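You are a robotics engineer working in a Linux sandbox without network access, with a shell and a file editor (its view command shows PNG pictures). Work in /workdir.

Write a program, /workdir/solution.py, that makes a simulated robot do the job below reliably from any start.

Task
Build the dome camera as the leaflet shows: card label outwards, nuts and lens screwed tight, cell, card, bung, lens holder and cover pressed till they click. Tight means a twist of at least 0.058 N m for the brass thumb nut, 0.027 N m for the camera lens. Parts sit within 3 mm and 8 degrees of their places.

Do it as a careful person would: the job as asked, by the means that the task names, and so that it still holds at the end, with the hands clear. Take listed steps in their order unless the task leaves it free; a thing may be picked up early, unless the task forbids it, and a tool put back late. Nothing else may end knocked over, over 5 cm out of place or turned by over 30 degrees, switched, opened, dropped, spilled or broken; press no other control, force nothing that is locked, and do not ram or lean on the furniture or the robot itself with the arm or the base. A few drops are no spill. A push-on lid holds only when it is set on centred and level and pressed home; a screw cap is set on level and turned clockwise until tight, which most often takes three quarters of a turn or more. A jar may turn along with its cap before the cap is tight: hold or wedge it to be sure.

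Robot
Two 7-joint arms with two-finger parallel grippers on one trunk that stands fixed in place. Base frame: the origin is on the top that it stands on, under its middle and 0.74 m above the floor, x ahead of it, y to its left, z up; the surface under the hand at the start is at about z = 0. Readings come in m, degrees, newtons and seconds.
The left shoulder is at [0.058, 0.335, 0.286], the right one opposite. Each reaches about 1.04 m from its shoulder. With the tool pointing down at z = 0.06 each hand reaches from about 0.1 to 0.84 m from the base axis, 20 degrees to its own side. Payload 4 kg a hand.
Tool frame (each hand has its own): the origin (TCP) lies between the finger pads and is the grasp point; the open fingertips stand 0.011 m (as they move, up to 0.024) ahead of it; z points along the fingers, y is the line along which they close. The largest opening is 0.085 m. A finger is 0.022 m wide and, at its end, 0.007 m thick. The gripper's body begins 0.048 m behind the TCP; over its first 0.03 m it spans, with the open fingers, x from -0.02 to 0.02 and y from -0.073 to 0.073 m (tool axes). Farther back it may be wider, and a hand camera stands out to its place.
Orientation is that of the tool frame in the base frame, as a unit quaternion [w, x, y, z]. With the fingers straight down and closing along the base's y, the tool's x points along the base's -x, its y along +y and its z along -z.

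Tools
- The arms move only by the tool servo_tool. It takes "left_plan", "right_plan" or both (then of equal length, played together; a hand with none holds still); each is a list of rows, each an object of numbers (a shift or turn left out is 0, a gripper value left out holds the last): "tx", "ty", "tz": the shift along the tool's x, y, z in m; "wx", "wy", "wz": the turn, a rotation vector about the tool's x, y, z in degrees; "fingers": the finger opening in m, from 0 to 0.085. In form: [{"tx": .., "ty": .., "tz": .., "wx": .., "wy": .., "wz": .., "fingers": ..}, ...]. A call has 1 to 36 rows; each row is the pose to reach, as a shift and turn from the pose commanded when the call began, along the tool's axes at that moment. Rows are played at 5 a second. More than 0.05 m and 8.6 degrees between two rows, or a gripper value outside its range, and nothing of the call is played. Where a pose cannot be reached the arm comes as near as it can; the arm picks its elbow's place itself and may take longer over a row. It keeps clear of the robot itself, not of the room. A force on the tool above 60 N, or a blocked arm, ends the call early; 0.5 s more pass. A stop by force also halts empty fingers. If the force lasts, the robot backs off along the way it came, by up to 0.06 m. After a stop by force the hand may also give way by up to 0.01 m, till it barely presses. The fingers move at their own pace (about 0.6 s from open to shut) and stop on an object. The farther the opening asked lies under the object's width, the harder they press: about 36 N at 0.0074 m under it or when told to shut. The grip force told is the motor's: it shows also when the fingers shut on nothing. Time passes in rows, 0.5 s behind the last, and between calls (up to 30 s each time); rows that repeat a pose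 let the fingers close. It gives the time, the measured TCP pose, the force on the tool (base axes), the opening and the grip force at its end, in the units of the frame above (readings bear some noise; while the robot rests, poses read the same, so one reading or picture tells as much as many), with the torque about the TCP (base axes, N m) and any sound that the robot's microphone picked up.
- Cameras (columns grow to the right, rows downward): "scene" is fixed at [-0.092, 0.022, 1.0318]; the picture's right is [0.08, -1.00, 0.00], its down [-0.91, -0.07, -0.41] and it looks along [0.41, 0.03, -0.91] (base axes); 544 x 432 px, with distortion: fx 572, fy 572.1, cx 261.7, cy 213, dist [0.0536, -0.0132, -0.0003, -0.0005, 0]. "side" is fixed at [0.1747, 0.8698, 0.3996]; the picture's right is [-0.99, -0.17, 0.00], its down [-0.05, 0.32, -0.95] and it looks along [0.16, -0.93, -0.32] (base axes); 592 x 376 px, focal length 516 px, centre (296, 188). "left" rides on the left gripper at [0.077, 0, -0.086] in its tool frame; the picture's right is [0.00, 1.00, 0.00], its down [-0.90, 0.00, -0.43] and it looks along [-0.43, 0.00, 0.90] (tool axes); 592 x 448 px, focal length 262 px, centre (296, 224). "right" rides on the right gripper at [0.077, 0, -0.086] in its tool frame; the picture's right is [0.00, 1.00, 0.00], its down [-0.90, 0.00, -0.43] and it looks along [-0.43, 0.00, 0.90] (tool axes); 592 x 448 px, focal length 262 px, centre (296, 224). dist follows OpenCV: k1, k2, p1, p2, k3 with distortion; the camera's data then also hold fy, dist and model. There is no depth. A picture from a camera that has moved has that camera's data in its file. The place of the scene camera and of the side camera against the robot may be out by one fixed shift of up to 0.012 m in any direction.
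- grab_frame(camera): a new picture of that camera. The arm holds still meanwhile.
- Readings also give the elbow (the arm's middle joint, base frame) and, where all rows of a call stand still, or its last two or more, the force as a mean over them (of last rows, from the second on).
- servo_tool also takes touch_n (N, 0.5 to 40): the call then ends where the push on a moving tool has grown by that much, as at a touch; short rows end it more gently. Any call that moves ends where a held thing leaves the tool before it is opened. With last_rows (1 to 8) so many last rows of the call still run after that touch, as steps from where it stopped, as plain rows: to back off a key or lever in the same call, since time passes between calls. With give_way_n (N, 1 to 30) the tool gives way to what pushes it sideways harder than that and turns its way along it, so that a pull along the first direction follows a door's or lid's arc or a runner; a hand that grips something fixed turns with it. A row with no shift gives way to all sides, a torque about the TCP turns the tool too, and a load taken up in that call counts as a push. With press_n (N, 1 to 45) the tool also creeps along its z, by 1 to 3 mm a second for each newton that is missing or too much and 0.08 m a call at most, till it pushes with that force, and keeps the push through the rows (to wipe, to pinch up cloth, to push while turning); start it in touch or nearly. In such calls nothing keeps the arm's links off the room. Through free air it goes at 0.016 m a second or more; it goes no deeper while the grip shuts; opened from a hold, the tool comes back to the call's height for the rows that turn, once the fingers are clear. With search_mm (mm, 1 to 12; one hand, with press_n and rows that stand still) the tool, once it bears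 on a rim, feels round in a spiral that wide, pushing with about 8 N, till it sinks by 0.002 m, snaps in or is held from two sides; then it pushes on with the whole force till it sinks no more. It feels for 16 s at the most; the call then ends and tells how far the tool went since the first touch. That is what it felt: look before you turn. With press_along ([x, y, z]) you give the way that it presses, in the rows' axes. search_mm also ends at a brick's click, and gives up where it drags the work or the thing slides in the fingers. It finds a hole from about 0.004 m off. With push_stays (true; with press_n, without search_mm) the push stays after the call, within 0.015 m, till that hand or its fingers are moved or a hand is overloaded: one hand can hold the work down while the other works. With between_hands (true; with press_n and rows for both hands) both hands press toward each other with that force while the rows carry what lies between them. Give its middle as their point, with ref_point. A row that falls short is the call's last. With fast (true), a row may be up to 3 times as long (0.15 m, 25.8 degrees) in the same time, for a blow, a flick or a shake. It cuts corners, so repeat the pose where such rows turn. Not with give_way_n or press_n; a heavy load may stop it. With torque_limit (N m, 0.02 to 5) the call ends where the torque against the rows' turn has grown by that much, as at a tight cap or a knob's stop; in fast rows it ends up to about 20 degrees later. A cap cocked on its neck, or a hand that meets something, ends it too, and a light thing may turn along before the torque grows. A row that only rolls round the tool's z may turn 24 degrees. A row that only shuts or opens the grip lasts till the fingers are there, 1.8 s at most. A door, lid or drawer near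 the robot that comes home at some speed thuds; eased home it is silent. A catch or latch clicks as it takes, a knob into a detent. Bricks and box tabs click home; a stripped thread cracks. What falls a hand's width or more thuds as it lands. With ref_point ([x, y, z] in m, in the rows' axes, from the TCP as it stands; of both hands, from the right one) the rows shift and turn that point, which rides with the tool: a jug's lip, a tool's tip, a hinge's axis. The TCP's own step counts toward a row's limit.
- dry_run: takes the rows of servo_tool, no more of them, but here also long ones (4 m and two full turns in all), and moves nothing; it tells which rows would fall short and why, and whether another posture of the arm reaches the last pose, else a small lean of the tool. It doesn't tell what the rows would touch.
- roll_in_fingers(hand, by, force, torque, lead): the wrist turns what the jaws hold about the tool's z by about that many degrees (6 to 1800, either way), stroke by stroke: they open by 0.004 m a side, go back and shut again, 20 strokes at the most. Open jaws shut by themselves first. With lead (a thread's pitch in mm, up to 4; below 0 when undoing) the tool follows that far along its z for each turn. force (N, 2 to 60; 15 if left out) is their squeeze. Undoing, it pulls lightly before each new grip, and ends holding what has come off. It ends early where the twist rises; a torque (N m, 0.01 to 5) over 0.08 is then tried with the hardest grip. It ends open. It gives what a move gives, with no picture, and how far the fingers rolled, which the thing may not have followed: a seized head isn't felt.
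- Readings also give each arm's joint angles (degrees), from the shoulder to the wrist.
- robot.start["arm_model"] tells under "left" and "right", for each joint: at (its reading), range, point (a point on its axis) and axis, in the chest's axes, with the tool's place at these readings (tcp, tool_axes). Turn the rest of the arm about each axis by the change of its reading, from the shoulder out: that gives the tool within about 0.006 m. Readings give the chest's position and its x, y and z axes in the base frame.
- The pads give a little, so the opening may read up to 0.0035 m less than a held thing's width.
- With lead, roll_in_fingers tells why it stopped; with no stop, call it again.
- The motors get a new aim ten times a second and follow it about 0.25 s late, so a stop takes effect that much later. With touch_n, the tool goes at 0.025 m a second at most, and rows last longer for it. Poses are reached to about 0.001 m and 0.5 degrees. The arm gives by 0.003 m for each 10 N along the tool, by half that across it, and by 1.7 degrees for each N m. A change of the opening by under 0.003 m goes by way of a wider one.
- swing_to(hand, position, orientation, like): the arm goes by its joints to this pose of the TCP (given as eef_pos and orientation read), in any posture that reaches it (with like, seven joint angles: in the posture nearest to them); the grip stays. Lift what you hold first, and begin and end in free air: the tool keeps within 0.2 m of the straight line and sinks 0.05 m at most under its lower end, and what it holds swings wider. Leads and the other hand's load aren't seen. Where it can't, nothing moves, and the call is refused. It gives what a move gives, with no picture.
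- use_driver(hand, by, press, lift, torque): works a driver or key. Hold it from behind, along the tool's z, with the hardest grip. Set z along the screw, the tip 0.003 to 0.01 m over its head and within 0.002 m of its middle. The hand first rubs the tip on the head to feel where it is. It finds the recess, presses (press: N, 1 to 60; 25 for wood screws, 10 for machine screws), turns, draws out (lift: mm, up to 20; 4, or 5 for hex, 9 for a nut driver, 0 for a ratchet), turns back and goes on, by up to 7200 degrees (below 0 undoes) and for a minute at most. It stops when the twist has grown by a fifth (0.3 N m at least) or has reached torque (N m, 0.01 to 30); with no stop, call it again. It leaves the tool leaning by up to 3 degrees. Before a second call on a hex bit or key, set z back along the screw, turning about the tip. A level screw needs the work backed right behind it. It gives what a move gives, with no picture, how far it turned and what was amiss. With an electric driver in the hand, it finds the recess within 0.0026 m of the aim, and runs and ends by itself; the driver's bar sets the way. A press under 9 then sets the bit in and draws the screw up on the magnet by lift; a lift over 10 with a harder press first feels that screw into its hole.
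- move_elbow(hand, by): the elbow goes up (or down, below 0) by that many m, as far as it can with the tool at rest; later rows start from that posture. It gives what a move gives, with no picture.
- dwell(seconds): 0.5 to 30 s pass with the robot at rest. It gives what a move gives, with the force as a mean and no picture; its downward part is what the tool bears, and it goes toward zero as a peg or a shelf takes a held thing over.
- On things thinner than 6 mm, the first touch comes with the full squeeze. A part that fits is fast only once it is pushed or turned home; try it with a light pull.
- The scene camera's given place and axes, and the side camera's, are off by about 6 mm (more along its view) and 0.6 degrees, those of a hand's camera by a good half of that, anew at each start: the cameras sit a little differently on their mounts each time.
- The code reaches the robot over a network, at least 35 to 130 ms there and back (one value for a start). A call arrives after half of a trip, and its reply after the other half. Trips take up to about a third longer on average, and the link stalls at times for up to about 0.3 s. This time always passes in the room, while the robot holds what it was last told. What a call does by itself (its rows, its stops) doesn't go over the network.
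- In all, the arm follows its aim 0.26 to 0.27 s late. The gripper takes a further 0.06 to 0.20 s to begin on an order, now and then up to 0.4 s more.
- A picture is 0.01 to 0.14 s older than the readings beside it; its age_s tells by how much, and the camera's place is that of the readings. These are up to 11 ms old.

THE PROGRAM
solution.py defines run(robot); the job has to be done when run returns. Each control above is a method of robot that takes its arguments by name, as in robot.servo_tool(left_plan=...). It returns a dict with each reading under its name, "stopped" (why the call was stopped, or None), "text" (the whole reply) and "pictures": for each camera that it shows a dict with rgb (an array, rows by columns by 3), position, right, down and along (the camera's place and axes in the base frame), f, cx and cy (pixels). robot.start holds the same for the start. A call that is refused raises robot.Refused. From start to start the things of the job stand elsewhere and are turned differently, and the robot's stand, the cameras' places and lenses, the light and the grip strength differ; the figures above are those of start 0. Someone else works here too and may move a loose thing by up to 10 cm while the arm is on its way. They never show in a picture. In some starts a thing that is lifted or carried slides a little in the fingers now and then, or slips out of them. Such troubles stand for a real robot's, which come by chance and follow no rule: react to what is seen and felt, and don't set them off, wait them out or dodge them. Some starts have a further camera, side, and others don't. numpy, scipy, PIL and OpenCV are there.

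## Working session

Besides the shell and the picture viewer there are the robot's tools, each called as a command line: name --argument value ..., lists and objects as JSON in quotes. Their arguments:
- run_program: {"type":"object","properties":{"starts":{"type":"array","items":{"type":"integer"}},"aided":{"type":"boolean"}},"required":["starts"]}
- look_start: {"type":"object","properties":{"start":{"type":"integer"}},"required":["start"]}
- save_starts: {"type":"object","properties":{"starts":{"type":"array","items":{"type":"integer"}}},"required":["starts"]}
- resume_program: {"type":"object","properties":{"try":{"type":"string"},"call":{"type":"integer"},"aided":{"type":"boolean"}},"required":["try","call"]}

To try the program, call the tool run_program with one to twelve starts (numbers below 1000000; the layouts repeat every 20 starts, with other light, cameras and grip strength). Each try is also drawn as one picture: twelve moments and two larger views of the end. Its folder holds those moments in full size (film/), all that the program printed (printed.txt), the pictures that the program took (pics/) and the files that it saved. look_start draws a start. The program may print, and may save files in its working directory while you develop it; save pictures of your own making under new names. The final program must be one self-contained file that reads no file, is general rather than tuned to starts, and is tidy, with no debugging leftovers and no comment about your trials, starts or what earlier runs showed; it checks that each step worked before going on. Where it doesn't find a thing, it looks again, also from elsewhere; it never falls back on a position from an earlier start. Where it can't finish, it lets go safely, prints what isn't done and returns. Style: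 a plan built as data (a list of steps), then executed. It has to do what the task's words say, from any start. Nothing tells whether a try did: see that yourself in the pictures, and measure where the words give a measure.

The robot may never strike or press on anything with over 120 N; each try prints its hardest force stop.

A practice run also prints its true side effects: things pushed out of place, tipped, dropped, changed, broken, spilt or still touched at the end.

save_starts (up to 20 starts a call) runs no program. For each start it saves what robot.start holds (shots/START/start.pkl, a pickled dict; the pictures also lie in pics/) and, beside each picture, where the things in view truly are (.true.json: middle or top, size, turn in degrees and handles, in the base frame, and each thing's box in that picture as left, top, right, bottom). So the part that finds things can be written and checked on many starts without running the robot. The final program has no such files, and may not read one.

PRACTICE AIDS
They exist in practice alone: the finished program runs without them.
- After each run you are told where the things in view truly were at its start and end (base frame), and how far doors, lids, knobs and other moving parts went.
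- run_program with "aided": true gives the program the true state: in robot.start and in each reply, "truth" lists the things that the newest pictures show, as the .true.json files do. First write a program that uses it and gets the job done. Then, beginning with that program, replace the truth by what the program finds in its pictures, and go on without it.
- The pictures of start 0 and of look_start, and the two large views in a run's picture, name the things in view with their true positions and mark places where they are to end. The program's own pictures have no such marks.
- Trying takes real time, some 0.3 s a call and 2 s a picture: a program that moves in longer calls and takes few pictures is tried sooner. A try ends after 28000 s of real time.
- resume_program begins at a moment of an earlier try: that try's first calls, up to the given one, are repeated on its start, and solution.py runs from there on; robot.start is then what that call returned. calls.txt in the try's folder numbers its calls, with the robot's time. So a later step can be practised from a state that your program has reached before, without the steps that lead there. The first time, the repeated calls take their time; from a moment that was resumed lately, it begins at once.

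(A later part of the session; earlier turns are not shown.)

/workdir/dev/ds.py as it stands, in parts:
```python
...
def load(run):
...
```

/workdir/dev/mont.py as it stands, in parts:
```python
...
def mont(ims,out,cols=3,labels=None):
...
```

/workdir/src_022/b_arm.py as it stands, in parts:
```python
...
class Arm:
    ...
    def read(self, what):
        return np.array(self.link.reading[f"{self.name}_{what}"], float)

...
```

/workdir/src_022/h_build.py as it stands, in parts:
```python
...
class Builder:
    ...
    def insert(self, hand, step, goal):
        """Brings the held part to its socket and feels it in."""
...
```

run_program --starts '[300,301,302,303,304,305,306,307,308,309,310,311]' --aided false

```text
start 300: the program ran to its end; ended at 1956 s after 846 calls; force stops 0; side effects: none; picture: runs/022_start300/film.png
truly, at the start (base frame, m): drying capsule middle [0.152, -0.025, 0.012], turned -26.0 degrees; blue circuit board middle [0.335, 0.195, 0.023], turned -90.0 degrees; green sensor board middle [0.335, 0.295, 0.02], turned -90.0 degrees; board spacer middle [0.387, 0.356, 0.015], turned 143.0 degrees; board spacer middle [0.483, 0.034, 0.014], turned -149.0 degrees; board spacer middle [0.481, -0.001, 0.014], turned 56.0 degrees; night lamp ring middle [0.33, -0.105, 0.02], turned -90.0 degrees; lens collar middle [0.128, 0.046, 0.009], turned 12.0 degrees; clock cell middle [0.466, 0.127, 0.021], turned 159.0 degrees; memory card middle [0.255, 0.28, 0.024], turned -90.0 degrees; cable hole bung middle [0.472, 0.275, 0.018], turned -4.0 degrees; brass thumb nut middle [0.446, -0.02, 0.013], turned -65.0 degrees; brass thumb nut middle [0.091, -0.207, 0.005], turned 52.0 degrees; brass thumb nut middle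 [0.518, -0.206, 0.005], turned 149.0 degrees; lens holder middle [0.262, -0.342, 0.018], turned 60.0 degrees; camera lens middle [0.153, -0.317, 0.011], turned -138.0 degrees
truly, at the end (base frame, m): drying capsule middle [0.329, 0.075, 0.026], turned -26.0 degrees; blue circuit board middle [0.321, 0.029, 0.026], turned -91.0 degrees; green sensor board middle [0.322, 0.03, 0.037], turned -92.0 degrees; night lamp ring middle [0.322, 0.03, 0.051], turned -93.0 degrees; lens collar middle [0.321, 0.03, 0.063], turned 11.0 degrees; clock cell middle [0.327, -0.015, 0.028], turned 157.0 degrees; memory card middle [0.276, 0.031, 0.032], turned -91.0 degrees; cable hole bung middle [0.366, 0.007, 0.026], turned 0.0 degrees; brass thumb nut middle [0.301, 0.011, 0.04], turned -90.0 degrees; brass thumb nut middle [0.302, 0.051, 0.04], turned 51.0 degrees; brass thumb nut middle [0.343, 0.03, 0.04], turned 127.0 degrees; lens holder middle [0.322, 0.03, 0.046], turned 87.0 degrees; camera lens middle [0.322, 0.03, 0.059], turned -148.0 degrees; dome cover middle [0.322, 0.03, 0.059], turned -91.0 degrees
Trying the bung again: the left arm did not get through: stopped in row 7 (left hand): the held thing left the tool; the commanded pose is now the measured one.
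Trying the blue board again: it slipped out of the fingers.
The dome camera is built.

start 301: the program ran to its end; ended at 1847 s after 848 calls; force stops 0; side effects: none; picture: runs/022_start301/film.png
truly, at the start (base frame, m): drying capsule middle [0.241, 0.327, 0.02], turned 134.0 degrees; blue circuit board middle [0.285, 0.145, 0.023], turned -90.0 degrees; green sensor board middle [0.285, 0.245, 0.02], turned -90.0 degrees; board spacer middle [0.102, 0.202, 0.006], turned 152.0 degrees; board spacer middle [0.395, -0.054, 0.014], turned 18.0 degrees; board spacer middle [0.178, -0.049, 0.014], turned -150.0 degrees; night lamp ring middle [0.28, -0.155, 0.02], turned -90.0 degrees; lens collar middle [0.394, -0.151, 0.017], turned 130.0 degrees; clock cell middle [0.184, 0.348, 0.021], turned 165.0 degrees; memory card middle [0.205, 0.23, 0.024], turned -90.0 degrees; cable hole bung middle [0.374, 0.183, 0.018], turned -28.0 degrees; brass thumb nut middle [0.1, -0.106, 0.005], turned 109.0 degrees; brass thumb nut middle [0.276, -0.341, 0.013], turned -121.0 degrees; brass thumb nut middle [0.129, 0.068, 0.005], turned -82.0 degrees; lens holder middle [0.118, -0.148, 0.01], turned -119.0 degrees; camera lens middle [0.412, -0.237, 0.019], turned -166.0 degrees
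truly, at the end (base frame, m): drying capsule middle [0.277, 0.025, 0.026], turned 135.0 degrees; blue circuit board middle [0.271, -0.02, 0.025], turned -91.0 degrees; green sensor board middle [0.271, -0.02, 0.037], turned -91.0 degrees; board spacer middle [0.293, -0.02, 0.028], turned 134.0 degrees; board spacer middle [0.252, 0.0, 0.028], turned 64.0 degrees; board spacer middle [0.252, -0.04, 0.028], turned -150.0 degrees; night lamp ring middle [0.271, -0.02, 0.05], turned -90.0 degrees; lens collar middle [0.272, -0.02, 0.062], turned 132.0 degrees; clock cell middle [0.277, -0.065, 0.028], turned 166.0 degrees; memory card middle [0.225, -0.019, 0.032], turned -91.0 degrees; cable hole bung middle [0.316, -0.042, 0.026], turned -28.0 degrees; brass thumb nut middle [0.292, -0.02, 0.04], turned 85.0 degrees; brass thumb nut middle [0.251, -0.039, 0.04], turned -145.0 degrees; brass thumb nut middle [0.252, 0.001, 0.04], turned -104.0 degrees; lens holder middle [0.271, -0.02, 0.045], turned -90.0 degrees; camera lens middle [0.271, -0.02, 0.059], turned -166.0 degrees
The dome camera is built.

start 302: the program ran to its end; ended at 1994 s after 856 calls; force stops 0; side effects: none; picture: runs/022_start302/film.png
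truly, at the start (base frame, m): drying capsule middle [0.488, 0.257, 0.021], turned -112.0 degrees; blue circuit board middle [0.335, 0.145, 0.023], turned -90.0 degrees; green sensor board middle [0.335, 0.245, 0.02], turned -90.0 degrees; board spacer middle [0.258, 0.335, 0.014], turned 1.0 degrees; board spacer middle [0.178, 0.178, 0.006], turned -93.0 degrees; board spacer middle [0.467, 0.132, 0.014], turned 36.0 degrees; night lamp ring middle [0.33, -0.155, 0.02], turned -90.0 degrees; lens collar middle [0.445, 0.012, 0.017], turned -24.0 degrees; clock cell middle [0.145, 0.211, 0.013], turned -2.0 degrees; memory card middle [0.255, 0.23, 0.024], turned -90.0 degrees; cable hole bung middle [0.426, 0.28, 0.018], turned 20.0 degrees; brass thumb nut middle [0.464, -0.127, 0.013], turned -65.0 degrees; brass thumb nut middle [0.154, 0.07, 0.005], turned 166.0 degrees; brass thumb nut middle [0.139, -0.196, 0.005], turned -70.0 degrees; lens holder middle [0.234, -0.438, 0.01], turned 137.0 degrees; camera lens middle [0.207, -0.004, 0.019], turned -162.0 degrees
truly, at the end (base frame, m): drying capsule middle [0.325, 0.025, 0.026], turned -114.0 degrees; blue circuit board middle [0.318, -0.02, 0.025], turned -91.0 degrees; green sensor board middle [0.319, -0.02, 0.036], turned -91.0 degrees; night lamp ring middle [0.319, -0.019, 0.05], turned -93.0 degrees; lens collar middle [0.319, -0.02, 0.062], turned -25.0 degrees; clock cell middle [0.324, -0.064, 0.028], turned -32.0 degrees; memory card middle [0.273, -0.019, 0.032], turned -91.0 degrees; cable hole bung middle [0.363, -0.042, 0.026], turned 19.0 degrees; brass thumb nut middle [0.299, 0.001, 0.04], turned -58.0 degrees; brass thumb nut middle [0.298, -0.039, 0.04], turned 145.0 degrees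; brass thumb nut middle [0.34, -0.02, 0.04], turned -96.0 degrees; camera lens middle [0.319, -0.02, 0.059], turned -163.0 degrees; dome cover middle [0.319, -0.019, 0.059], turned -91.0 degrees
The dome camera is built.

start 303: the program ran to its end; ended at 2133 s after 949 calls; force stops 0; side effects: none; picture: runs/022_start303/film.png
truly, at the start (base frame, m): drying capsule middle [0.107, 0.205, 0.012], turned -71.0 degrees; blue circuit board middle [0.285, 0.045, 0.023], turned -90.0 degrees; green sensor board middle [0.285, 0.145, 0.02], turned -90.0 degrees; board spacer middle [0.101, 0.115, 0.006], turned 124.0 degrees; board spacer middle [0.091, 0.016, 0.006], turned -49.0 degrees; board spacer middle [0.391, -0.197, 0.014], turned 3.0 degrees; night lamp ring middle [0.28, -0.255, 0.02], turned -90.0 degrees; lens collar middle [0.339, -0.498, 0.017], turned 5.0 degrees; clock cell middle [0.444, -0.094, 0.021], turned -13.0 degrees; memory card middle [0.205, 0.13, 0.024], turned -90.0 degrees; cable hole bung middle [0.096, -0.066, 0.01], turned 52.0 degrees; brass thumb nut middle [0.127, -0.16, 0.005], turned -83.0 degrees; brass thumb nut middle [0.067, -0.107, 0.005], turned 149.0 degrees; brass thumb nut middle [0.184, -0.514, 0.007], turned -173.0 degrees; lens holder middle [0.401, -0.316, 0.018], turned 106.0 degrees; camera lens middle [0.288, -0.493, 0.019], turned -65.0 degrees
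truly, at the end (base frame, m): drying capsule middle [0.277, -0.074, 0.026], turned -57.0 degrees; blue circuit board middle [0.27, -0.12, 0.026], turned -91.0 degrees; green sensor board middle [0.27, -0.119, 0.037], turned -92.0 degrees; board spacer middle [0.25, -0.099, 0.028], turned 171.0 degrees; board spacer middle [0.25, -0.139, 0.028], turned 46.0 degrees; night lamp ring middle [0.27, -0.12, 0.05], turned -91.0 degrees; clock cell middle [0.275, -0.164, 0.028], turned -14.0 degrees; memory card middle [0.224, -0.118, 0.032], turned -91.0 degrees; cable hole bung middle [0.314, -0.142, 0.026], turned 51.0 degrees; brass thumb nut middle [0.25, -0.139, 0.04], turned -101.0 degrees; brass thumb nut middle [0.291, -0.12, 0.04], turned 169.0 degrees; brass thumb nut middle [0.25, -0.099, 0.04], turned -96.0 degrees; lens holder middle [0.27, -0.119, 0.045], turned 89.0 degrees; dome cover middle [0.27, -0.119, 0.059], turned 168.0 degrees
Trying the nut again: the left arm has no clear way to its goal.
Trying the nut again: the left arm has no clear way to its goal.
The dome camera is built.

start 304: the program ran to its end; ended at 1946 s after 842 calls; force stops 0; side effects: none; picture: runs/022_start304/film.png
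truly, at the start (base frame, m): drying capsule middle [0.152, 0.02, 0.012], turned 48.0 degrees; blue circuit board middle [0.335, 0.095, 0.023], turned -90.0 degrees; green sensor board middle [0.335, 0.195, 0.02], turned -90.0 degrees; board spacer middle [0.475, 0.033, 0.014], turned 172.0 degrees; board spacer middle [0.457, 0.064, 0.014], turned 164.0 degrees; board spacer middle [0.057, 0.216, 0.006], turned 97.0 degrees; night lamp ring middle [0.33, -0.205, 0.02], turned -90.0 degrees; lens collar middle [0.415, -0.205, 0.017], turned -90.0 degrees; clock cell middle [0.218, 0.278, 0.022], turned 127.0 degrees; memory card middle [0.255, 0.18, 0.024], turned -90.0 degrees; cable hole bung middle [0.107, 0.065, 0.01], turned -152.0 degrees; brass thumb nut middle [0.13, -0.226, 0.005], turned -118.0 degrees; brass thumb nut middle [0.502, -0.062, 0.013], turned 64.0 degrees; brass thumb nut middle [0.166, -0.253, 0.005], turned 146.0 degrees; lens holder middle [0.456, -0.233, 0.018], turned 13.0 degrees; camera lens middle [0.441, -0.119, 0.019], turned 82.0 degrees
truly, at the end (base frame, m): drying capsule middle [0.326, -0.024, 0.026], turned 46.0 degrees; blue circuit board middle [0.319, -0.07, 0.025], turned -90.0 degrees; green sensor board middle [0.32, -0.069, 0.036], turned -91.0 degrees; board spacer middle [0.299, -0.088, 0.028], turned -169.0 degrees; board spacer middle [0.3, -0.049, 0.028], turned -114.0 degrees; board spacer middle [0.34, -0.069, 0.028], turned 67.0 degrees; night lamp ring middle [0.32, -0.07, 0.05], turned -93.0 degrees; lens collar middle [0.32, -0.069, 0.062], turned -90.0 degrees; clock cell middle [0.325, -0.114, 0.028], turned 84.0 degrees; memory card middle [0.273, -0.069, 0.032], turned -91.0 degrees; cable hole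 bung middle [0.364, -0.091, 0.027], turned -154.0 degrees; brass thumb nut middle [0.34, -0.069, 0.04], turned -156.0 degrees; brass thumb nut middle [0.299, -0.049, 0.04], turned 43.0 degrees; brass thumb nut middle [0.299, -0.089, 0.04], turned 126.0 degrees; lens holder middle [0.32, -0.069, 0.045], turned -2.0 degrees; camera lens middle [0.32, -0.069, 0.059], turned 81.0 degrees
Trying the nut again: the left arm has no clear way to its goal.
The dome camera is built.

start 305: the program ran to its end; ended at 1749 s after 802 calls; force stops 0; side effects: none; picture: runs/022_start305/film.png
truly, at the start (base frame, m): drying capsule middle [0.155, -0.028, 0.012], turned 64.0 degrees; blue circuit board middle [0.335, 0.195, 0.023], turned -90.0 degrees; green sensor board middle [0.335, 0.295, 0.02], turned -90.0 degrees; board spacer middle [0.367, 0.352, 0.014], turned 168.0 degrees; board spacer middle [0.289, 0.39, 0.015], turned -22.0 degrees; board spacer middle [0.481, 0.255, 0.014], turned -47.0 degrees; night lamp ring middle [0.33, -0.105, 0.02], turned -90.0 degrees; lens collar middle [0.458, -0.081, 0.017], turned 13.0 degrees; clock cell middle [0.464, 0.137, 0.021], turned 177.0 degrees; memory card middle [0.255, 0.28, 0.024], turned -90.0 degrees; cable hole bung middle [0.225, 0.01, 0.018], turned 134.0 degrees; brass thumb nut middle [0.484, 0.09, 0.013], turned -39.0 degrees; brass thumb nut middle [0.427, 0.011, 0.013], turned 54.0 degrees; brass thumb nut middle [0.46, -0.165, 0.013], turned -174.0 degrees; lens holder middle [0.12, -0.043, 0.01], turned 91.0 degrees; camera lens middle [0.245, -0.31, 0.019], turned 137.0 degrees
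truly, at the end (base frame, m): drying capsule middle [0.326, 0.076, 0.026], turned 64.0 degrees; blue circuit board middle [0.319, 0.031, 0.025], turned -91.0 degrees; green sensor board middle [0.319, 0.031, 0.036], turned -91.0 degrees; board spacer middle [0.299, 0.051, 0.028], turned -111.0 degrees; board spacer middle [0.34, 0.03, 0.028], turned 21.0 degrees; board spacer middle [0.299, 0.012, 0.028], turned -93.0 degrees; night lamp ring middle [0.319, 0.031, 0.05], turned -94.0 degrees; lens collar middle [0.319, 0.03, 0.062], turned 13.0 degrees; clock cell middle [0.324, -0.014, 0.028], turned 176.0 degrees; memory card middle [0.273, 0.031, 0.033], turned -91.0 degrees; cable hole bung middle [0.364, 0.008, 0.026], turned 134.0 degrees; brass thumb nut middle [0.299, 0.051, 0.04], turned -61.0 degrees; brass thumb nut middle [0.34, 0.03, 0.04], turned 31.0 degrees; brass thumb nut middle [0.299, 0.011, 0.04], turned 167.0 degrees; camera lens middle [0.319, 0.031, 0.059], turned 136.0 degrees; dome cover middle [0.319, 0.031, 0.059], turned -91.0 degrees
The dome camera is built.

start 306: the program ran to its end; ended at 1968 s after 1030 calls; force stops 0; side effects: none; picture: runs/022_start306/film.png
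truly, at the start (base frame, m): drying capsule middle [0.254, 0.245, 0.021], turned 74.0 degrees; blue circuit board middle [0.285, 0.045, 0.023], turned -90.0 degrees; green sensor board middle [0.285, 0.145, 0.02], turned -90.0 degrees; board spacer middle [0.463, 0.1, 0.006], turned -87.0 degrees; board spacer middle [0.389, -0.203, 0.014], turned 56.0 degrees; board spacer middle [0.421, 0.121, 0.014], turned 77.0 degrees; night lamp ring middle [0.28, -0.255, 0.02], turned -90.0 degrees; lens collar middle [0.396, -0.033, 0.017], turned 104.0 degrees; memory card middle [0.205, 0.13, 0.024], turned -90.0 degrees; cable hole bung middle [0.331, 0.216, 0.018], turned -128.0 degrees; brass thumb nut middle [0.373, -0.105, 0.013], turned -151.0 degrees; brass thumb nut middle [0.421, -0.197, 0.013], turned 120.0 degrees; brass thumb nut middle [0.468, -0.431, 0.007], turned 88.0 degrees; camera lens middle [0.386, -0.153, 0.019], turned 87.0 degrees; dome cover middle [0.37, -0.415, 0.053], turned -90.0 degrees; dome camera leaflet middle [0.574, -0.12, 0.133], turned -90.0 degrees
truly, at the end (base frame, m): drying capsule middle [0.287, -0.077, 0.026], turned 72.0 degrees; blue circuit board middle [0.28, -0.122, 0.026], turned -92.0 degrees; green sensor board middle [0.282, 0.128, 0.02], turned -91.0 degrees; board spacer middle [0.299, -0.143, 0.028], turned 88.0 degrees; board spacer middle [0.26, -0.1, 0.028], turned 126.0 degrees; board spacer middle [0.259, -0.14, 0.028], turned 86.0 degrees; night lamp ring middle [0.287, -0.258, 0.02], turned -91.0 degrees; lens collar middle [0.408, -0.039, 0.018], turned 102.0 degrees; clock cell middle [0.284, -0.167, 0.028], turned -160.0 degrees; memory card middle [0.234, -0.119, 0.034], turned -91.0 degrees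; cable hole bung middle [0.324, -0.145, 0.027], turned -130.0 degrees; brass thumb nut middle [0.383, -0.111, 0.014], turned -153.0 degrees; brass thumb nut middle [0.429, -0.204, 0.013], turned 118.0 degrees; brass thumb nut middle [0.468, -0.431, 0.007], turned 88.0 degrees; lens holder middle [0.021, -0.406, 0.01], turned 145.0 degrees; camera lens middle [0.395, -0.159, 0.019], turned 86.0 degrees
Trying the spacer again: it is not seen in its place.
Trying the spacer again: no hand can take hold of it.
Trying the spacer again: no hand can take hold of it.
Trying the spacer again: no hand can take hold of it.
Trying the spacer again: no hand can take hold of it.
Trying the spacer again: no hand can take hold of it.
Trying the spacer again: no hand can take hold of it.
Trying the spacer again: no hand can take hold of it.
Trying the spacer again: no hand can take hold of it.
Trying the green board again: it does not find its socket.
Trying the green board again: it does not find its socket.
Trying the green board again: it does not find its socket.
Stopped, because the green board does not go into its place. Not fitted: green board, nut, nut, nut, lens holder, lamp ring, lens, collar, cover.

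start 307: the program ran to its end; ended at 2038 s after 948 calls; force stops 0; side effects: none; picture: runs/022_start307/film.png
truly, at the start (base frame, m): drying capsule middle [0.44, 0.116, 0.02], turned -57.0 degrees; blue circuit board middle [0.335, 0.145, 0.023], turned -90.0 degrees; green sensor board middle [0.335, 0.245, 0.02], turned -90.0 degrees; board spacer middle [0.211, -0.041, 0.014], turned -177.0 degrees; board spacer middle [0.132, 0.258, 0.006], turned -50.0 degrees; board spacer middle [0.102, 0.15, 0.006], turned 145.0 degrees; night lamp ring middle [0.33, -0.155, 0.02], turned -90.0 degrees; lens collar middle [0.466, 0.175, 0.017], turned -97.0 degrees; clock cell middle [0.432, -0.007, 0.021], turned -174.0 degrees; memory card middle [0.255, 0.23, 0.024], turned -90.0 degrees; cable hole bung middle [0.145, -0.07, 0.01], turned 167.0 degrees; brass thumb nut middle [0.164, -0.237, 0.005], turned -97.0 degrees; brass thumb nut middle [0.289, -0.411, 0.007], turned -2.0 degrees; brass thumb nut middle [0.114, -0.281, 0.005], turned -97.0 degrees; lens holder middle [0.164, -0.327, 0.01], turned 122.0 degrees; camera lens middle [0.47, -0.03, 0.019], turned 85.0 degrees
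truly, at the end (base frame, m): drying capsule middle [0.326, 0.025, 0.026], turned -57.0 degrees; blue circuit board middle [0.32, -0.02, 0.026], turned -90.0 degrees; green sensor board middle [0.319, -0.021, 0.037], turned -90.0 degrees; board spacer middle [0.299, -0.04, 0.028], turned -104.0 degrees; board spacer middle [0.3, 0.0, 0.028], turned -39.0 degrees; board spacer middle [0.341, -0.02, 0.028], turned 55.0 degrees; night lamp ring middle [0.319, -0.02, 0.05], turned -91.0 degrees; lens collar middle [0.32, -0.021, 0.062], turned -98.0 degrees; clock cell middle [0.325, -0.065, 0.028], turned -175.0 degrees; memory card middle [0.274, -0.02, 0.032], turned -90.0 degrees; cable hole bung middle [0.364, -0.042, 0.026], turned 166.0 degrees; brass thumb nut middle [0.299, -0.04, 0.04], turned -118.0 degrees; brass thumb nut middle [0.3, 0.0, 0.04], turned -101.0 degrees; lens holder middle [0.319, -0.021, 0.045], turned -180.0 degrees; camera lens middle [0.319, -0.021, 0.059], turned 84.0 degrees; dome cover middle [0.32, -0.02, 0.059], turned -90.0 degrees
The dome camera is built.

start 308: the program ran to its end; ended at 1893 s after 862 calls; force stops 0; side effects: none; picture: runs/022_start308/film.png
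truly, at the start (base frame, m): drying capsule middle [0.497, 0.205, 0.02], turned 120.0 degrees; blue circuit board middle [0.335, 0.195, 0.023], turned -90.0 degrees; green sensor board middle [0.335, 0.295, 0.02], turned -90.0 degrees; board spacer middle [0.131, 0.068, 0.006], turned 131.0 degrees; board spacer middle [0.423, 0.017, 0.014], turned -20.0 degrees; board spacer middle [0.162, 0.134, 0.006], turned -135.0 degrees; night lamp ring middle [0.33, -0.105, 0.02], turned -90.0 degrees; lens collar middle [0.141, -0.246, 0.009], turned -60.0 degrees; clock cell middle [0.358, 0.383, 0.022], turned -4.0 degrees; memory card middle [0.255, 0.28, 0.024], turned -90.0 degrees; cable hole bung middle [0.473, 0.312, 0.018], turned -159.0 degrees; brass thumb nut middle [0.479, 0.114, 0.013], turned 32.0 degrees; brass thumb nut middle [0.134, -0.159, 0.005], turned 53.0 degrees; brass thumb nut middle [0.447, -0.384, 0.005], turned -84.0 degrees; lens holder middle [0.224, 0.006, 0.018], turned 155.0 degrees; camera lens middle [0.421, -0.133, 0.019], turned 128.0 degrees
truly, at the end (base frame, m): drying capsule middle [0.328, 0.073, 0.026], turned 121.0 degrees; blue circuit board middle [0.322, 0.028, 0.026], turned -90.0 degrees; green sensor board middle [0.322, 0.028, 0.037], turned -91.0 degrees; night lamp ring middle [0.322, 0.028, 0.05], turned -91.0 degrees; lens collar middle [0.323, 0.029, 0.062], turned -60.0 degrees; clock cell middle [0.329, -0.016, 0.028], turned 1.0 degrees; memory card middle [0.276, 0.028, 0.032], turned -90.0 degrees; cable hole bung middle [0.368, 0.007, 0.026], turned -158.0 degrees; brass thumb nut middle [0.302, 0.008, 0.04], turned 15.0 degrees; brass thumb nut middle [0.302, 0.048, 0.04], turned 15.0 degrees; lens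 holder middle [0.322, 0.028, 0.045], turned 179.0 degrees; camera lens middle [0.322, 0.028, 0.059], turned 127.0 degrees; dome cover middle [0.322, 0.028, 0.059], turned -90.0 degrees
Trying the lamp ring again: it is not seen in its place.
The dome camera is built.

start 309: the program ran to its end; ended at 1946 s after 901 calls; force stops 0; side effects: none; picture: runs/022_start309/film.png
truly, at the start (base frame, m): drying capsule middle [0.488, 0.229, 0.02], turned 142.0 degrees; blue circuit board middle [0.335, 0.145, 0.023], turned -90.0 degrees; green sensor board middle [0.335, 0.245, 0.02], turned -90.0 degrees; board spacer middle [0.433, 0.004, 0.014], turned 0.0 degrees; board spacer middle [0.492, 0.097, 0.014], turned 144.0 degrees; board spacer middle [0.478, 0.142, 0.014], turned 79.0 degrees; night lamp ring middle [0.33, -0.155, 0.02], turned -90.0 degrees; lens collar middle [0.522, -0.295, 0.009], turned -97.0 degrees; clock cell middle [0.104, 0.249, 0.013], turned -55.0 degrees; memory card middle [0.255, 0.23, 0.024], turned -90.0 degrees; cable hole bung middle [0.335, 0.313, 0.018], turned -102.0 degrees; brass thumb nut middle [0.221, -0.361, 0.013], turned -68.0 degrees; brass thumb nut middle [0.539, -0.342, 0.005], turned 133.0 degrees; brass thumb nut middle [0.504, -0.135, 0.013], turned 3.0 degrees; lens holder middle [0.127, 0.042, 0.01], turned -131.0 degrees; camera lens middle [0.28, -0.392, 0.019], turned -178.0 degrees
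truly, at the end (base frame, m): drying capsule middle [0.324, 0.026, 0.026], turned 143.0 degrees; blue circuit board middle [0.319, -0.019, 0.025], turned -90.0 degrees; green sensor board middle [0.319, -0.019, 0.036], turned -91.0 degrees; board spacer middle [0.34, -0.019, 0.028], turned -26.0 degrees; board spacer middle [0.298, -0.038, 0.028], turned -148.0 degrees; board spacer middle [0.298, 0.001, 0.028], turned 79.0 degrees; night lamp ring middle [0.318, -0.018, 0.05], turned -94.0 degrees; lens collar middle [0.318, -0.018, 0.062], turned -98.0 degrees; clock cell middle [0.324, -0.064, 0.027], turned -56.0 degrees; memory card middle [0.272, -0.018, 0.032], turned -91.0 degrees; cable hole bung middle [0.363, -0.042, 0.026], turned -103.0 degrees; brass thumb nut middle [0.298, -0.039, 0.04], turned -88.0 degrees; brass thumb nut middle [0.299, 0.001, 0.04], turned 108.0 degrees; brass thumb nut middle [0.339, -0.019, 0.04], turned -94.0 degrees; lens holder middle [0.319, -0.019, 0.045], turned -91.0 degrees; camera lens middle [0.319, -0.019, 0.059], turned -177.0 degrees
Trying the cell again: it is no longer there.
The dome camera is built.

start 310: the program ran to its end; ended at 2053 s after 953 calls; force stops 0; side effects: none; picture: runs/022_start310/film.png
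truly, at the start (base frame, m): drying capsule middle [0.416, 0.142, 0.02], turned 122.0 degrees; blue circuit board middle [0.285, 0.145, 0.023], turned -90.0 degrees; green sensor board middle [0.285, 0.245, 0.02], turned -90.0 degrees; board spacer middle [0.368, 0.074, 0.014], turned 105.0 degrees; board spacer middle [0.094, 0.23, 0.006], turned 134.0 degrees; board spacer middle [0.428, 0.113, 0.014], turned -80.0 degrees; night lamp ring middle [0.28, -0.155, 0.02], turned -90.0 degrees; lens collar middle [0.424, -0.02, 0.017], turned -149.0 degrees; clock cell middle [0.394, 0.278, 0.022], turned -19.0 degrees; memory card middle [0.205, 0.23, 0.024], turned -90.0 degrees; cable hole bung middle [0.159, 0.336, 0.018], turned 48.0 degrees; brass thumb nut middle [0.466, -0.208, 0.007], turned 88.0 degrees; brass thumb nut middle [0.412, -0.183, 0.013], turned 57.0 degrees; brass thumb nut middle [0.273, -0.443, 0.005], turned 78.0 degrees; lens holder middle [0.436, -0.114, 0.018], turned 125.0 degrees; camera lens middle [0.115, 0.025, 0.011], turned 38.0 degrees
truly, at the end (base frame, m): drying capsule middle [0.28, 0.023, 0.026], turned 123.0 degrees; blue circuit board middle [0.274, -0.022, 0.025], turned -91.0 degrees; green sensor board middle [0.274, -0.022, 0.036], turned -91.0 degrees; night lamp ring middle [0.274, -0.022, 0.05], turned -94.0 degrees; lens collar middle [0.274, -0.022, 0.062], turned -150.0 degrees; clock cell middle [0.279, -0.066, 0.027], turned -19.0 degrees; memory card middle [0.228, -0.021, 0.032], turned -91.0 degrees; cable hole bung middle [0.318, -0.044, 0.026], turned 62.0 degrees; brass thumb nut middle [0.295, -0.022, 0.04], turned 55.0 degrees; brass thumb nut middle [0.253, -0.041, 0.04], turned 49.0 degrees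; brass thumb nut middle [0.254, -0.001, 0.04], turned 55.0 degrees; lens holder middle [0.274, -0.022, 0.045], turned 178.0 degrees; camera lens middle [0.274, -0.022, 0.059], turned 50.0 degrees; dome cover middle [0.273, -0.021, 0.059], turned -172.0 degrees
Trying the card again: the left arm did not get through: it fell short.
The dome camera is built.

start 311: the program ran to its end; ended at 1973 s after 853 calls; force stops 0; side effects: none; picture: runs/022_start311/film.png
truly, at the start (base frame, m): drying capsule middle [0.129, 0.283, 0.012], turned 122.0 degrees; blue circuit board middle [0.335, 0.095, 0.023], turned -90.0 degrees; green sensor board middle [0.335, 0.195, 0.02], turned -90.0 degrees; board spacer middle [0.448, 0.253, 0.015], turned -104.0 degrees; board spacer middle [0.43, 0.173, 0.014], turned -177.0 degrees; board spacer middle [0.229, -0.077, 0.014], turned -13.0 degrees; night lamp ring middle [0.33, -0.205, 0.02], turned -90.0 degrees; lens collar middle [0.486, 0.095, 0.017], turned -159.0 degrees; clock cell middle [0.135, -0.177, 0.013], turned -67.0 degrees; memory card middle [0.255, 0.18, 0.024], turned -90.0 degrees; cable hole bung middle [0.265, 0.284, 0.018], turned 82.0 degrees; brass thumb nut middle [0.152, -0.282, 0.005], turned -32.0 degrees; brass thumb nut middle [0.541, -0.332, 0.005], turned 84.0 degrees; brass thumb nut middle [0.14, -0.067, 0.005], turned -59.0 degrees; lens holder middle [0.053, -0.241, 0.01], turned 138.0 degrees; camera lens middle [0.476, -0.188, 0.019], turned 103.0 degrees
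truly, at the end (base frame, m): drying capsule middle [0.329, -0.026, 0.026], turned 95.0 degrees; blue circuit board middle [0.322, -0.071, 0.026], turned -91.0 degrees; green sensor board middle [0.323, -0.07, 0.037], turned -91.0 degrees; board spacer middle [0.303, -0.05, 0.028], turned 178.0 degrees; board spacer middle [0.301, -0.091, 0.028], turned -163.0 degrees; board spacer middle [0.343, -0.071, 0.028], turned 15.0 degrees; night lamp ring middle [0.324, -0.07, 0.05], turned -92.0 degrees; lens collar middle [0.323, -0.071, 0.062], turned -150.0 degrees; memory card middle [0.276, -0.07, 0.032], turned -91.0 degrees; cable hole bung middle [0.367, -0.093, 0.026], turned 56.0 degrees; brass thumb nut middle [0.343, -0.071, 0.04], turned -69.0 degrees; brass thumb nut middle [0.302, -0.05, 0.04], turned -80.0 degrees; lens holder middle [0.323, -0.07, 0.045], turned 178.0 degrees; camera lens middle [0.323, -0.07, 0.059], turned 100.0 degrees; dome cover middle [0.322, -0.071, 0.059], turned -92.0 degrees
The dome camera is built.
```

```bash
cd /workdir; ls runs/022_start306 runs/022_start306/film; ls runs/022_start306/pics | wc -l; head -c 1500 runs/022_start306/calls.txt; cat lg lx
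```

```text
runs/022_start306:
calls.txt
film
film.png
pics
printed.txt
solution.py

runs/022_start306/film:
00_0s.png
01_66s.png
02_101s.png
03_204s.png
04_325s.png
05_450s.png
06_689s.png
07_895s.png
08_1117s.png
09_1396s.png
10_1653s.png
11_1968s.png
328
1 4.4 s swing_to
2 5.5 s dwell
3 6.4 s servo_tool
4 7.5 s dwell
5 7.6 s grab_frame
6 9.3 s servo_tool
7 10.4 s dwell
8 10.4 s grab_frame
9 21.7 s servo_tool
10 23.1 s servo_tool
11 26.1 s servo_tool
12 27.2 s dwell
13 27.3 s grab_frame
14 29.8 s servo_tool
15 30.8 s servo_tool
16 31.9 s dwell
17 32.0 s grab_frame
18 34.7 s servo_tool
19 35.8 s dwell
20 35.9 s grab_frame
21 37.4 s servo_tool
22 39.1 s servo_tool
23 40.7 s servo_tool
24 41.8 s dwell
25 41.9 s grab_frame
26 44.5 s servo_tool
27 45.6 s dwell
28 45.7 s grab_frame
29 54.2 s servo_tool
30 55.3 s servo_tool
31 57.5 s servo_tool
32 59.8 s servo_tool
33 60.8 s dwell
34 60.9 s grab_frame
35 63.6 s servo_tool
36 64.5 s servo_tool
37 65.5 s dwell
38 65.6 s grab_frame
39 72.6 s servo_tool
40 74.0 s servo_tool
41 75.1 s dwell
42 75.2 s grab_frame
43 77.7 s servo_tool
44 78.8 s dwell
45 78.9 s grab_frame
46 84.0 s servo_tool
47 85.1 s dwell
48 85.2 s grab_frame
49 88.3 s servo_tool
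50 89.4 s dwell
51 89.5 s grab_frame
52 94.5 s servo_tool
53 95.5 s dwell
54 95.6 s grab_frame
55 100.8 s servo_tool
56 102.7 s servo_tool
57 103.8 s dwell
58 103.8 s grab_frame
59 106.4 s servo_tool
60 108.2 s servo_tool
61 111.8 s servo_tool
62 112.9 s dwell
63 113.0 s grab_frame
64 115.1 s servo_tool
65 116.2 s dwell
66 116.3 s grab_frame
67 120.4 s servo_tool
68 121.5 s dwell
69 121.6 s grab_frame
70 126.0 s servo_tool
71 127.0 s dwell
72 127.1 s grab_frame
73 131.1 s servo_tool
74 132.2 s dwell
75 132.2 s grab_frame
76 139.7 s servo_tool
77 1#!/bin/bash
# lg run from-pattern [n] [width] [exclude]
sed -E 's/ j3 -?[0-9]+ j7 -?[0-9]+//; s/ +/ /g; s/np.float64//g; s/; the commanded pose is now the measured one//; s/; the commanded pose now lies on the row.s line, as far along as the tool got//g; s/\{.stopped in row[^}]*\}//; s/stopped in row ([0-9]+) \((left|right) hand\)/S\1/g; s/the force on the tool changed by as much as was asked/touch/g; s/it sank and bears again, or is held from two sides/sank/g; s/the (left|right) tool went since the first touch/went/g;s/([0-9]\.[0-9][0-9])[0-9]{3,}/\1/g' /workdir/runs/$1/log.txt | awk -v p="$2" '$0~p{f=1} f' | grep -vE "${5:-PIC|dwell}" | head -${3:-60} | cut -c1-${4:-200}
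#!/bin/bash
# lx run pattern n [extra exclude]: contact calls only
./lg $1 "$2" 4000 400 "PIC|dwell|# travel|^[0-9]+ t[0-9]+ (servo|swing) . [0-9]+ p .*g [0-9]+ $|^# (press|lower)${4:+|$4}" | sed -E "s/, 'press_along': \[[^]]*\]//; s/'force': 20, //; s/the twist at the wrist rose to the torque asked for/TIGHT/; s/ fingers rolled:.*//; s/ heard: .*//; s/servo //; s/ cpu [0-9.]+//; s/['{}]//g; s/ S[0-9]+: touch$//; s/(S[0-9]+: sank).*/\1/" | head -$3 | cut -c1-190
```

View /workdir/runs/022_start306/film.png

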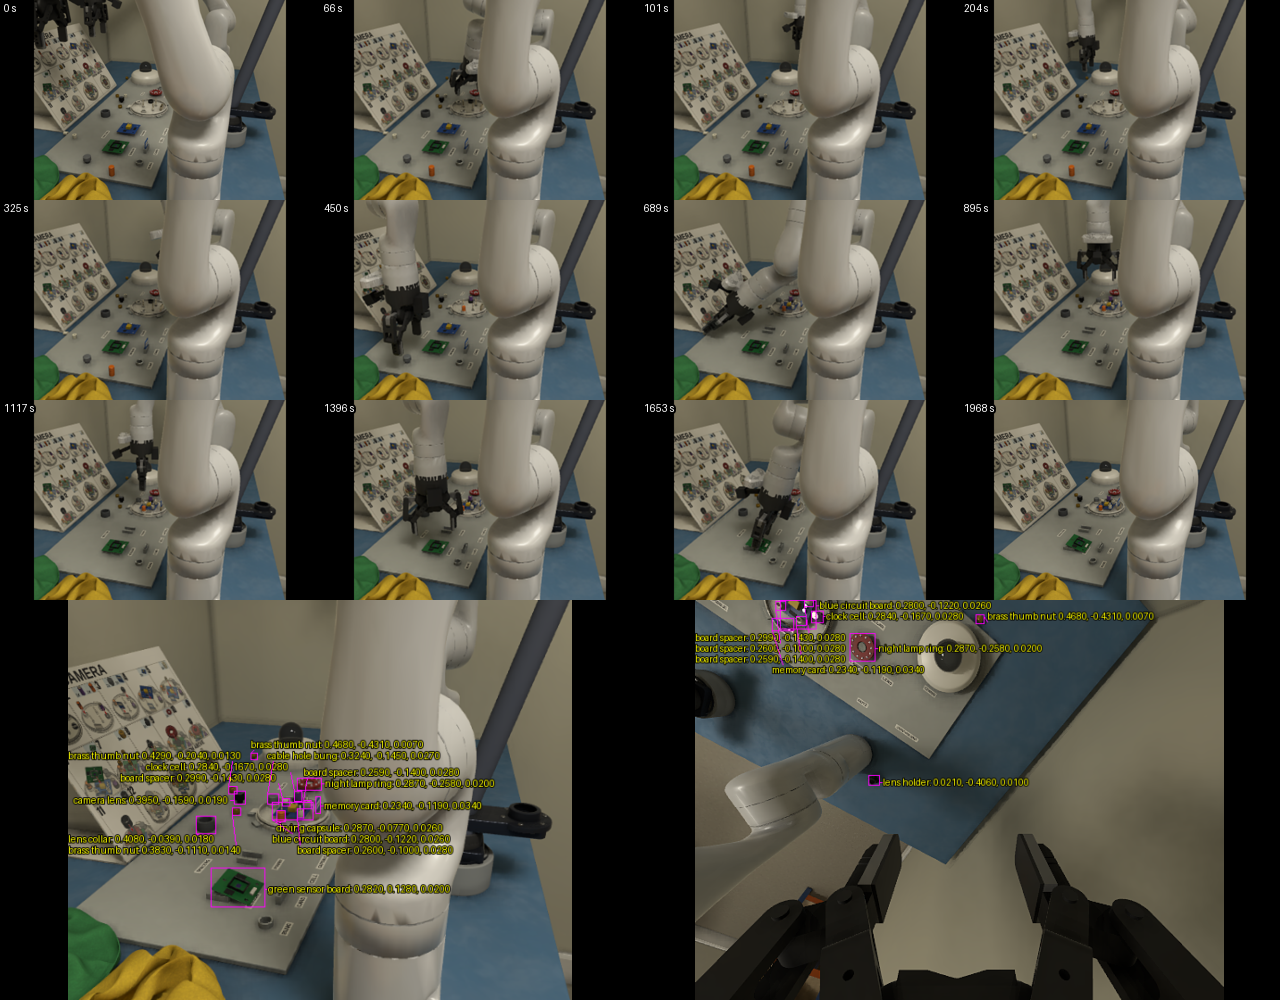

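View /workdir/runs/022_start300/film.png

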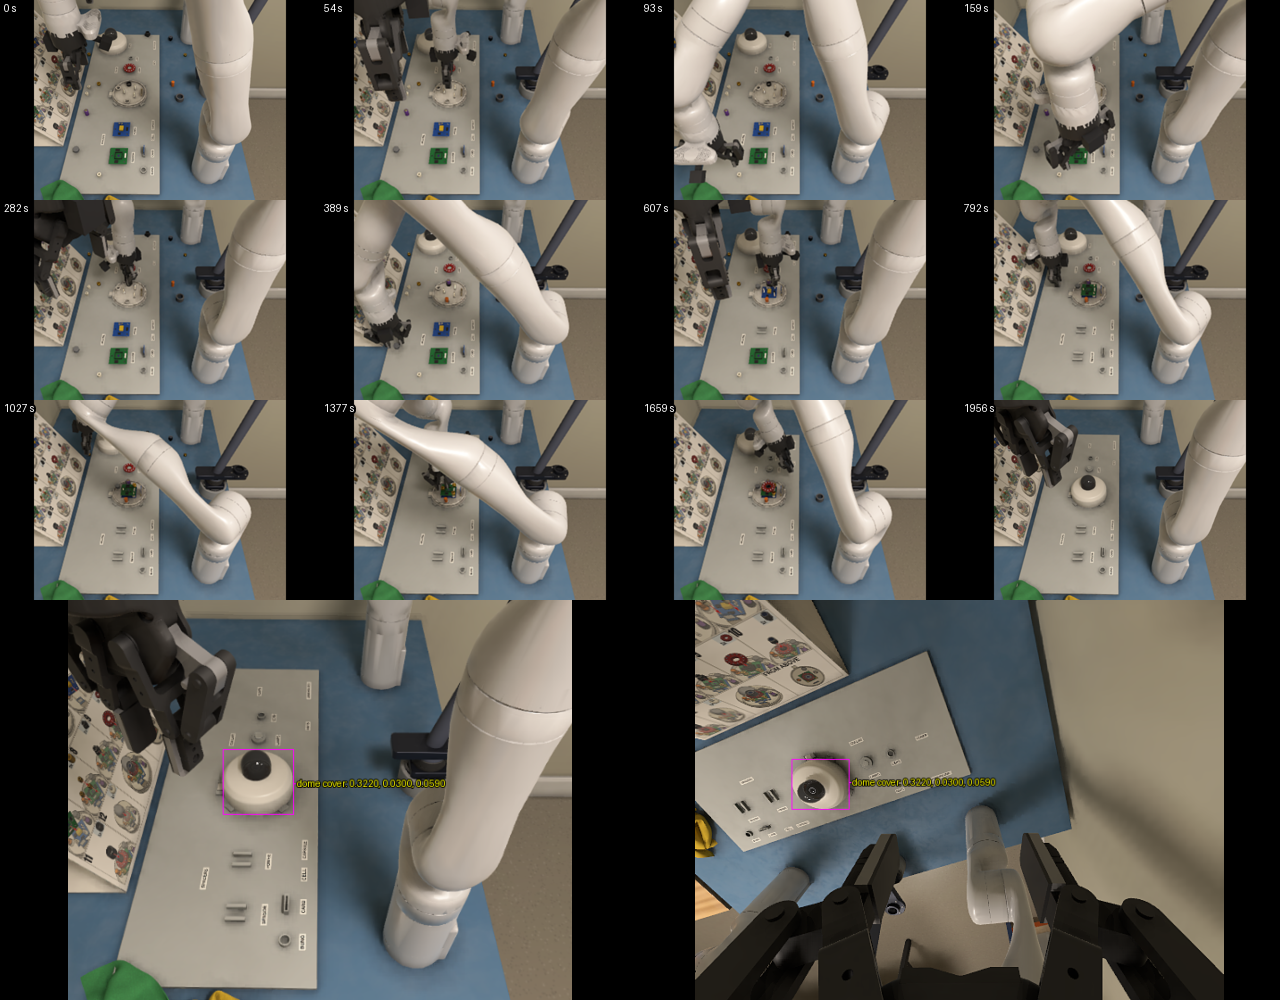

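```bash
cd /workdir; ls runs/022_start306/pics | grep png | tr '\n' ' '; echo; cat runs/022_start306/printed.txt | head -30; cat dev/mont.py; cat v; python - <<'E'
import json,glob
for f in sorted(glob.glob('runs/022_start306/pics/*.json'))[60:62]: print(f,open(f).read()[:600])
E
```

```text
000_left.png 000_right.png 000_scene.png 000_side.png 006_right.png 009_left.png 016_left.png 020_left.png 024_left.png 030_left.png 033_left.png 041_right.png 046_right.png 051_right.png 055_right.png 059_right.png 063_right.png 067_right.png 072_right.png 079_right.png 082_right.png 086_right.png 090_right.png 093_right.png 098_right.png 1005_right.png 1009_right.png 1015_right.png 101_right.png 1033_right.png 1037_right.png 1042_right.png 105_right.png 1060_right.png 1064_right.png 1069_right.png 109_right.png 113_right.png 116_right.png 120_right.png 123_right.png 128_right.png 136_right.png 140_right.png 146_right.png 149_right.png 154_right.png 157_right.png 161_right.png 169_right.png 174_right.png 181_right.png 188_right.png 192_right.png 211_right.png 215_right.png 219_right.png 232_right.png 247_right.png 251_right.png 255_right.png 266_right.png 277_right.png 281_right.png 285_right.png 289_right.png 298_right.png 309_right.png 314_right.png 327_right.png 341_right.png 345_right.png 350_right.png 360_right.png 371_right.png 374_right.png 378_right.png 383_right.png 395_right.png 407_right.png 410_right.png 414_right.png 418_right.png 429_right.png 438_right.png 441_right.png 445_right.png 452_right.png 475_right.png 479_right.png 483_right.png 495_right.png 506_right.png 509_right.png 514_right.png 520_right.png 524_right.png 527_right.png 532_right.png 539_right.png 544_right.png 547_right.png 552_right.png 559_right.png 564_right.png 567_right.png 572_right.png 578_right.png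 584_right.png 587_right.png 591_right.png 597_right.png 603_right.png 606_right.png 610_right.png 615_right.png 620_right.png 624_right.png 629_right.png 634_right.png 637_right.png 640_right.png 644_right.png 650_right.png 653_right.png 657_right.png 661_right.png 666_right.png 681_right.png 685_right.png 689_right.png 699_right.png 712_right.png 715_right.png 719_right.png 723_right.png 734_right.png 757_right.png 761_right.png 766_right.png 779_right.png 802_right.png 806_right.png 812_left.png 823_left.png 845_left.png 849_left.png 857_left.png 860_left.png 864_left.png 867_left.png 871_left.png 891_left.png 894_left.png 900_right.png 918_right.png 922_right.png 927_right.png 946_right.png 950_right.png 956_right.png 975_right.png 979_right.png 984_right.png 
Trying the spacer again: it is not seen in its place.
Trying the spacer again: no hand can take hold of it.
Trying the spacer again: no hand can take hold of it.
Trying the spacer again: no hand can take hold of it.
Trying the spacer again: no hand can take hold of it.
Trying the spacer again: no hand can take hold of it.
Trying the spacer again: no hand can take hold of it.
Trying the spacer again: no hand can take hold of it.
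Trying the spacer again: no hand can take hold of it.
Trying the green board again: it does not find its socket.
Trying the green board again: it does not find its socket.
Trying the green board again: it does not find its socket.
Stopped, because the green board does not go into its place. Not fitted: green board, nut, nut, nut, lens holder, lamp ring, lens, collar, cover.
import sys,cv2,numpy as np
def mont(ims,out,cols=3,labels=None):
    H=max(i.shape[0] for i in ims);W=max(i.shape[1] for i in ims)
    rows=-(-len(ims)//cols)
    o=np.zeros((rows*H,cols*W,3),np.uint8)
    for j,im in enumerate(ims):
        im=np.ascontiguousarray(im)
        if labels: cv2.putText(im,str(labels[j]),(3,14),0,0.5,(0,255,255),1)
        o[j//cols*H:j//cols*H+im.shape[0],j%cols*W:j%cols*W+im.shape[1]]=im
    cv2.imwrite(out,o)
if __name__=='__main__':
    out,cols,sc=sys.argv[1],int(sys.argv[2]),float(sys.argv[3])
    fs=sys.argv[4:]
    mont([cv2.resize(cv2.imread(f),None,fx=sc,fy=sc,interpolation=cv2.INTER_CUBIC if sc>1 else cv2.INTER_AREA) for f in fs],out,cols,[f.split('/')[-1] for f in fs])
runs/022_start306/pics/255_right.json {"position": [0.3277, 0.2456, 0.1477], "right": [0.003, -1.0, -0.0008], "down": [-0.9033, -0.003, 0.4291], "along": [-0.4291, -0.0006, -0.9033], "f": 262.5, "cx": 296.0, "cy": 224.0, "age_s": 0.045}
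runs/022_start306/pics/266_right.json {"position": [0.3528, -0.0745, 0.1753], "right": [-0.0053, -1.0, -0.0017], "down": [-0.903, 0.0041, 0.4295], "along": [-0.4295, 0.0038, -0.903], "f": 262.5, "cx": 296.0, "cy": 224.0, "age_s": 0.033}cat: v: Is a directory
```

```bash
cd /workdir; cat > dev/crop.py <<'E'
import sys,json,cv2,numpy as np
sys.path.insert(0,'/workdir/dev')
from mont import mont
def crop(run,name,pt,half=60,sc=3):
    j=json.load(open(f'/workdir/runs/{run}/pics/{name}.json'));im=cv2.imread(f'/workdir/runs/{run}/pics/{name}.png')
    d=np.array(pt)-j['position'];z=d@j['along'];u=d@j['right']/z*j['f']+j['cx'];v=d@j['down']/z*j['f']+j['cy']
    h=int(half*0.16/max(z,.08))
    im=cv2.copyMakeBorder(im,400,400,400,400,0);u,v=int(np.clip(u,0,592))+400,int(np.clip(v,0,448))+400
    return cv2.resize(im[v-h:v+h,u-h:u+h],(2*half*sc,2*half*sc),interpolation=cv2.INTER_CUBIC)
if __name__=='__main__':
    run,pt,half,sc,cols=sys.argv[1],[float(x) for x in sys.argv[2].split(',')],int(sys.argv[3]),int(sys.argv[4]),int(sys.argv[5])
    mont([crop(run,n,pt,half,sc) for n in sys.argv[6:]],'/workdir/v/crop.png',cols,sys.argv[6:])
E
python dev/crop.py 022_start306 0.285,-0.125,0.03 100 2 3 360_right 395_right 429_right 452_right 495_right 506_right 509_right 514_right 520_right; awk '$1>=400 && $1<=520' runs/022_start306/calls.txt | tr '\n' ';' | sed 's/servo_tool/sv/g; s/grab_frame/PIC/g; s/ s / /g'
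```

```text
400 669.6 sv;401 670.6 dwell;402 670.7 PIC;403 676.0 sv;404 682.3 swing_to;405 683.4 dwell;406 684.6 sv;407 685.4 sv;408 686.5 dwell;409 686.6 PIC;410 687.5 sv;411 688.3 sv;412 689.1 sv;413 689.9 sv;414 691.3 sv;415 692.1 sv;416 692.9 sv;417 694.1 sv;418 695.5 sv;419 696.5 sv;420 699.1 sv;421 699.9 sv;422 700.8 sv;423 701.6 sv;424 702.4 sv;425 705.5 sv;426 707.3 sv;427 708.7 sv;428 709.7 sv;429 712.6 sv;430 713.7 dwell;431 713.8 PIC;432 716.7 sv;433 718.4 sv;434 719.4 dwell;435 719.5 PIC;436 721.8 sv;437 722.8 sv;438 723.9 dwell;439 724.0 PIC;440 724.9 sv;441 725.7 sv;442 726.5 sv;443 727.7 sv;444 728.5 sv;445 729.9 sv;446 731.3 sv;447 732.1 sv;448 734.3 sv;449 735.4 dwell;450 735.5 PIC;451 737.1 sv;452 737.9 sv;453 738.7 sv;454 739.5 sv;455 741.0 sv;456 747.5 sv;457 749.4 sv;458 751.1 sv;459 752.1 sv;460 753.2 dwell;461 753.3 PIC;462 755.3 sv;463 756.4 dwell;464 756.5 PIC;465 758.5 sv;466 760.1 sv;467 761.4 sv;468 762.4 dwell;469 762.5 PIC;470 763.6 sv;471 764.7 sv;472 765.7 sv;473 766.8 dwell;474 766.9 PIC;475 769.2 sv;476 771.1 sv;477 772.2 dwell;478 772.2 PIC;479 792.4 sv;480 793.5 dwell;481 793.6 PIC;482 796.4 sv;483 798.0 sv;484 799.2 sv;485 800.3 dwell;486 800.4 PIC;487 801.9 sv;488 803.5 sv;489 805.2 sv;490 806.2 sv;491 807.3 dwell;492 807.4 PIC;493 809.8 sv;494 811.5 sv;495 813.9 sv;496 815.0 dwell;497 815.0 PIC;498 835.5 sv;499 836.6 dwell;500 836.7 PIC;501 839.5 sv;502 841.3 sv;503 842.3 sv;504 843.4 dwell;505 843.5 PIC;506 845.4 sv;507 847.0 sv;508 848.6 sv;509 849.7 sv;510 850.7 dwell;511 850.8 PIC;512 853.2 sv;513 854.9 sv;514 857.3 sv;515 858.4 dwell;516 858.5 PIC;517 877.1 sv;518 878.2 dwell;519 878.3 PIC;520 881.0 sv;
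```

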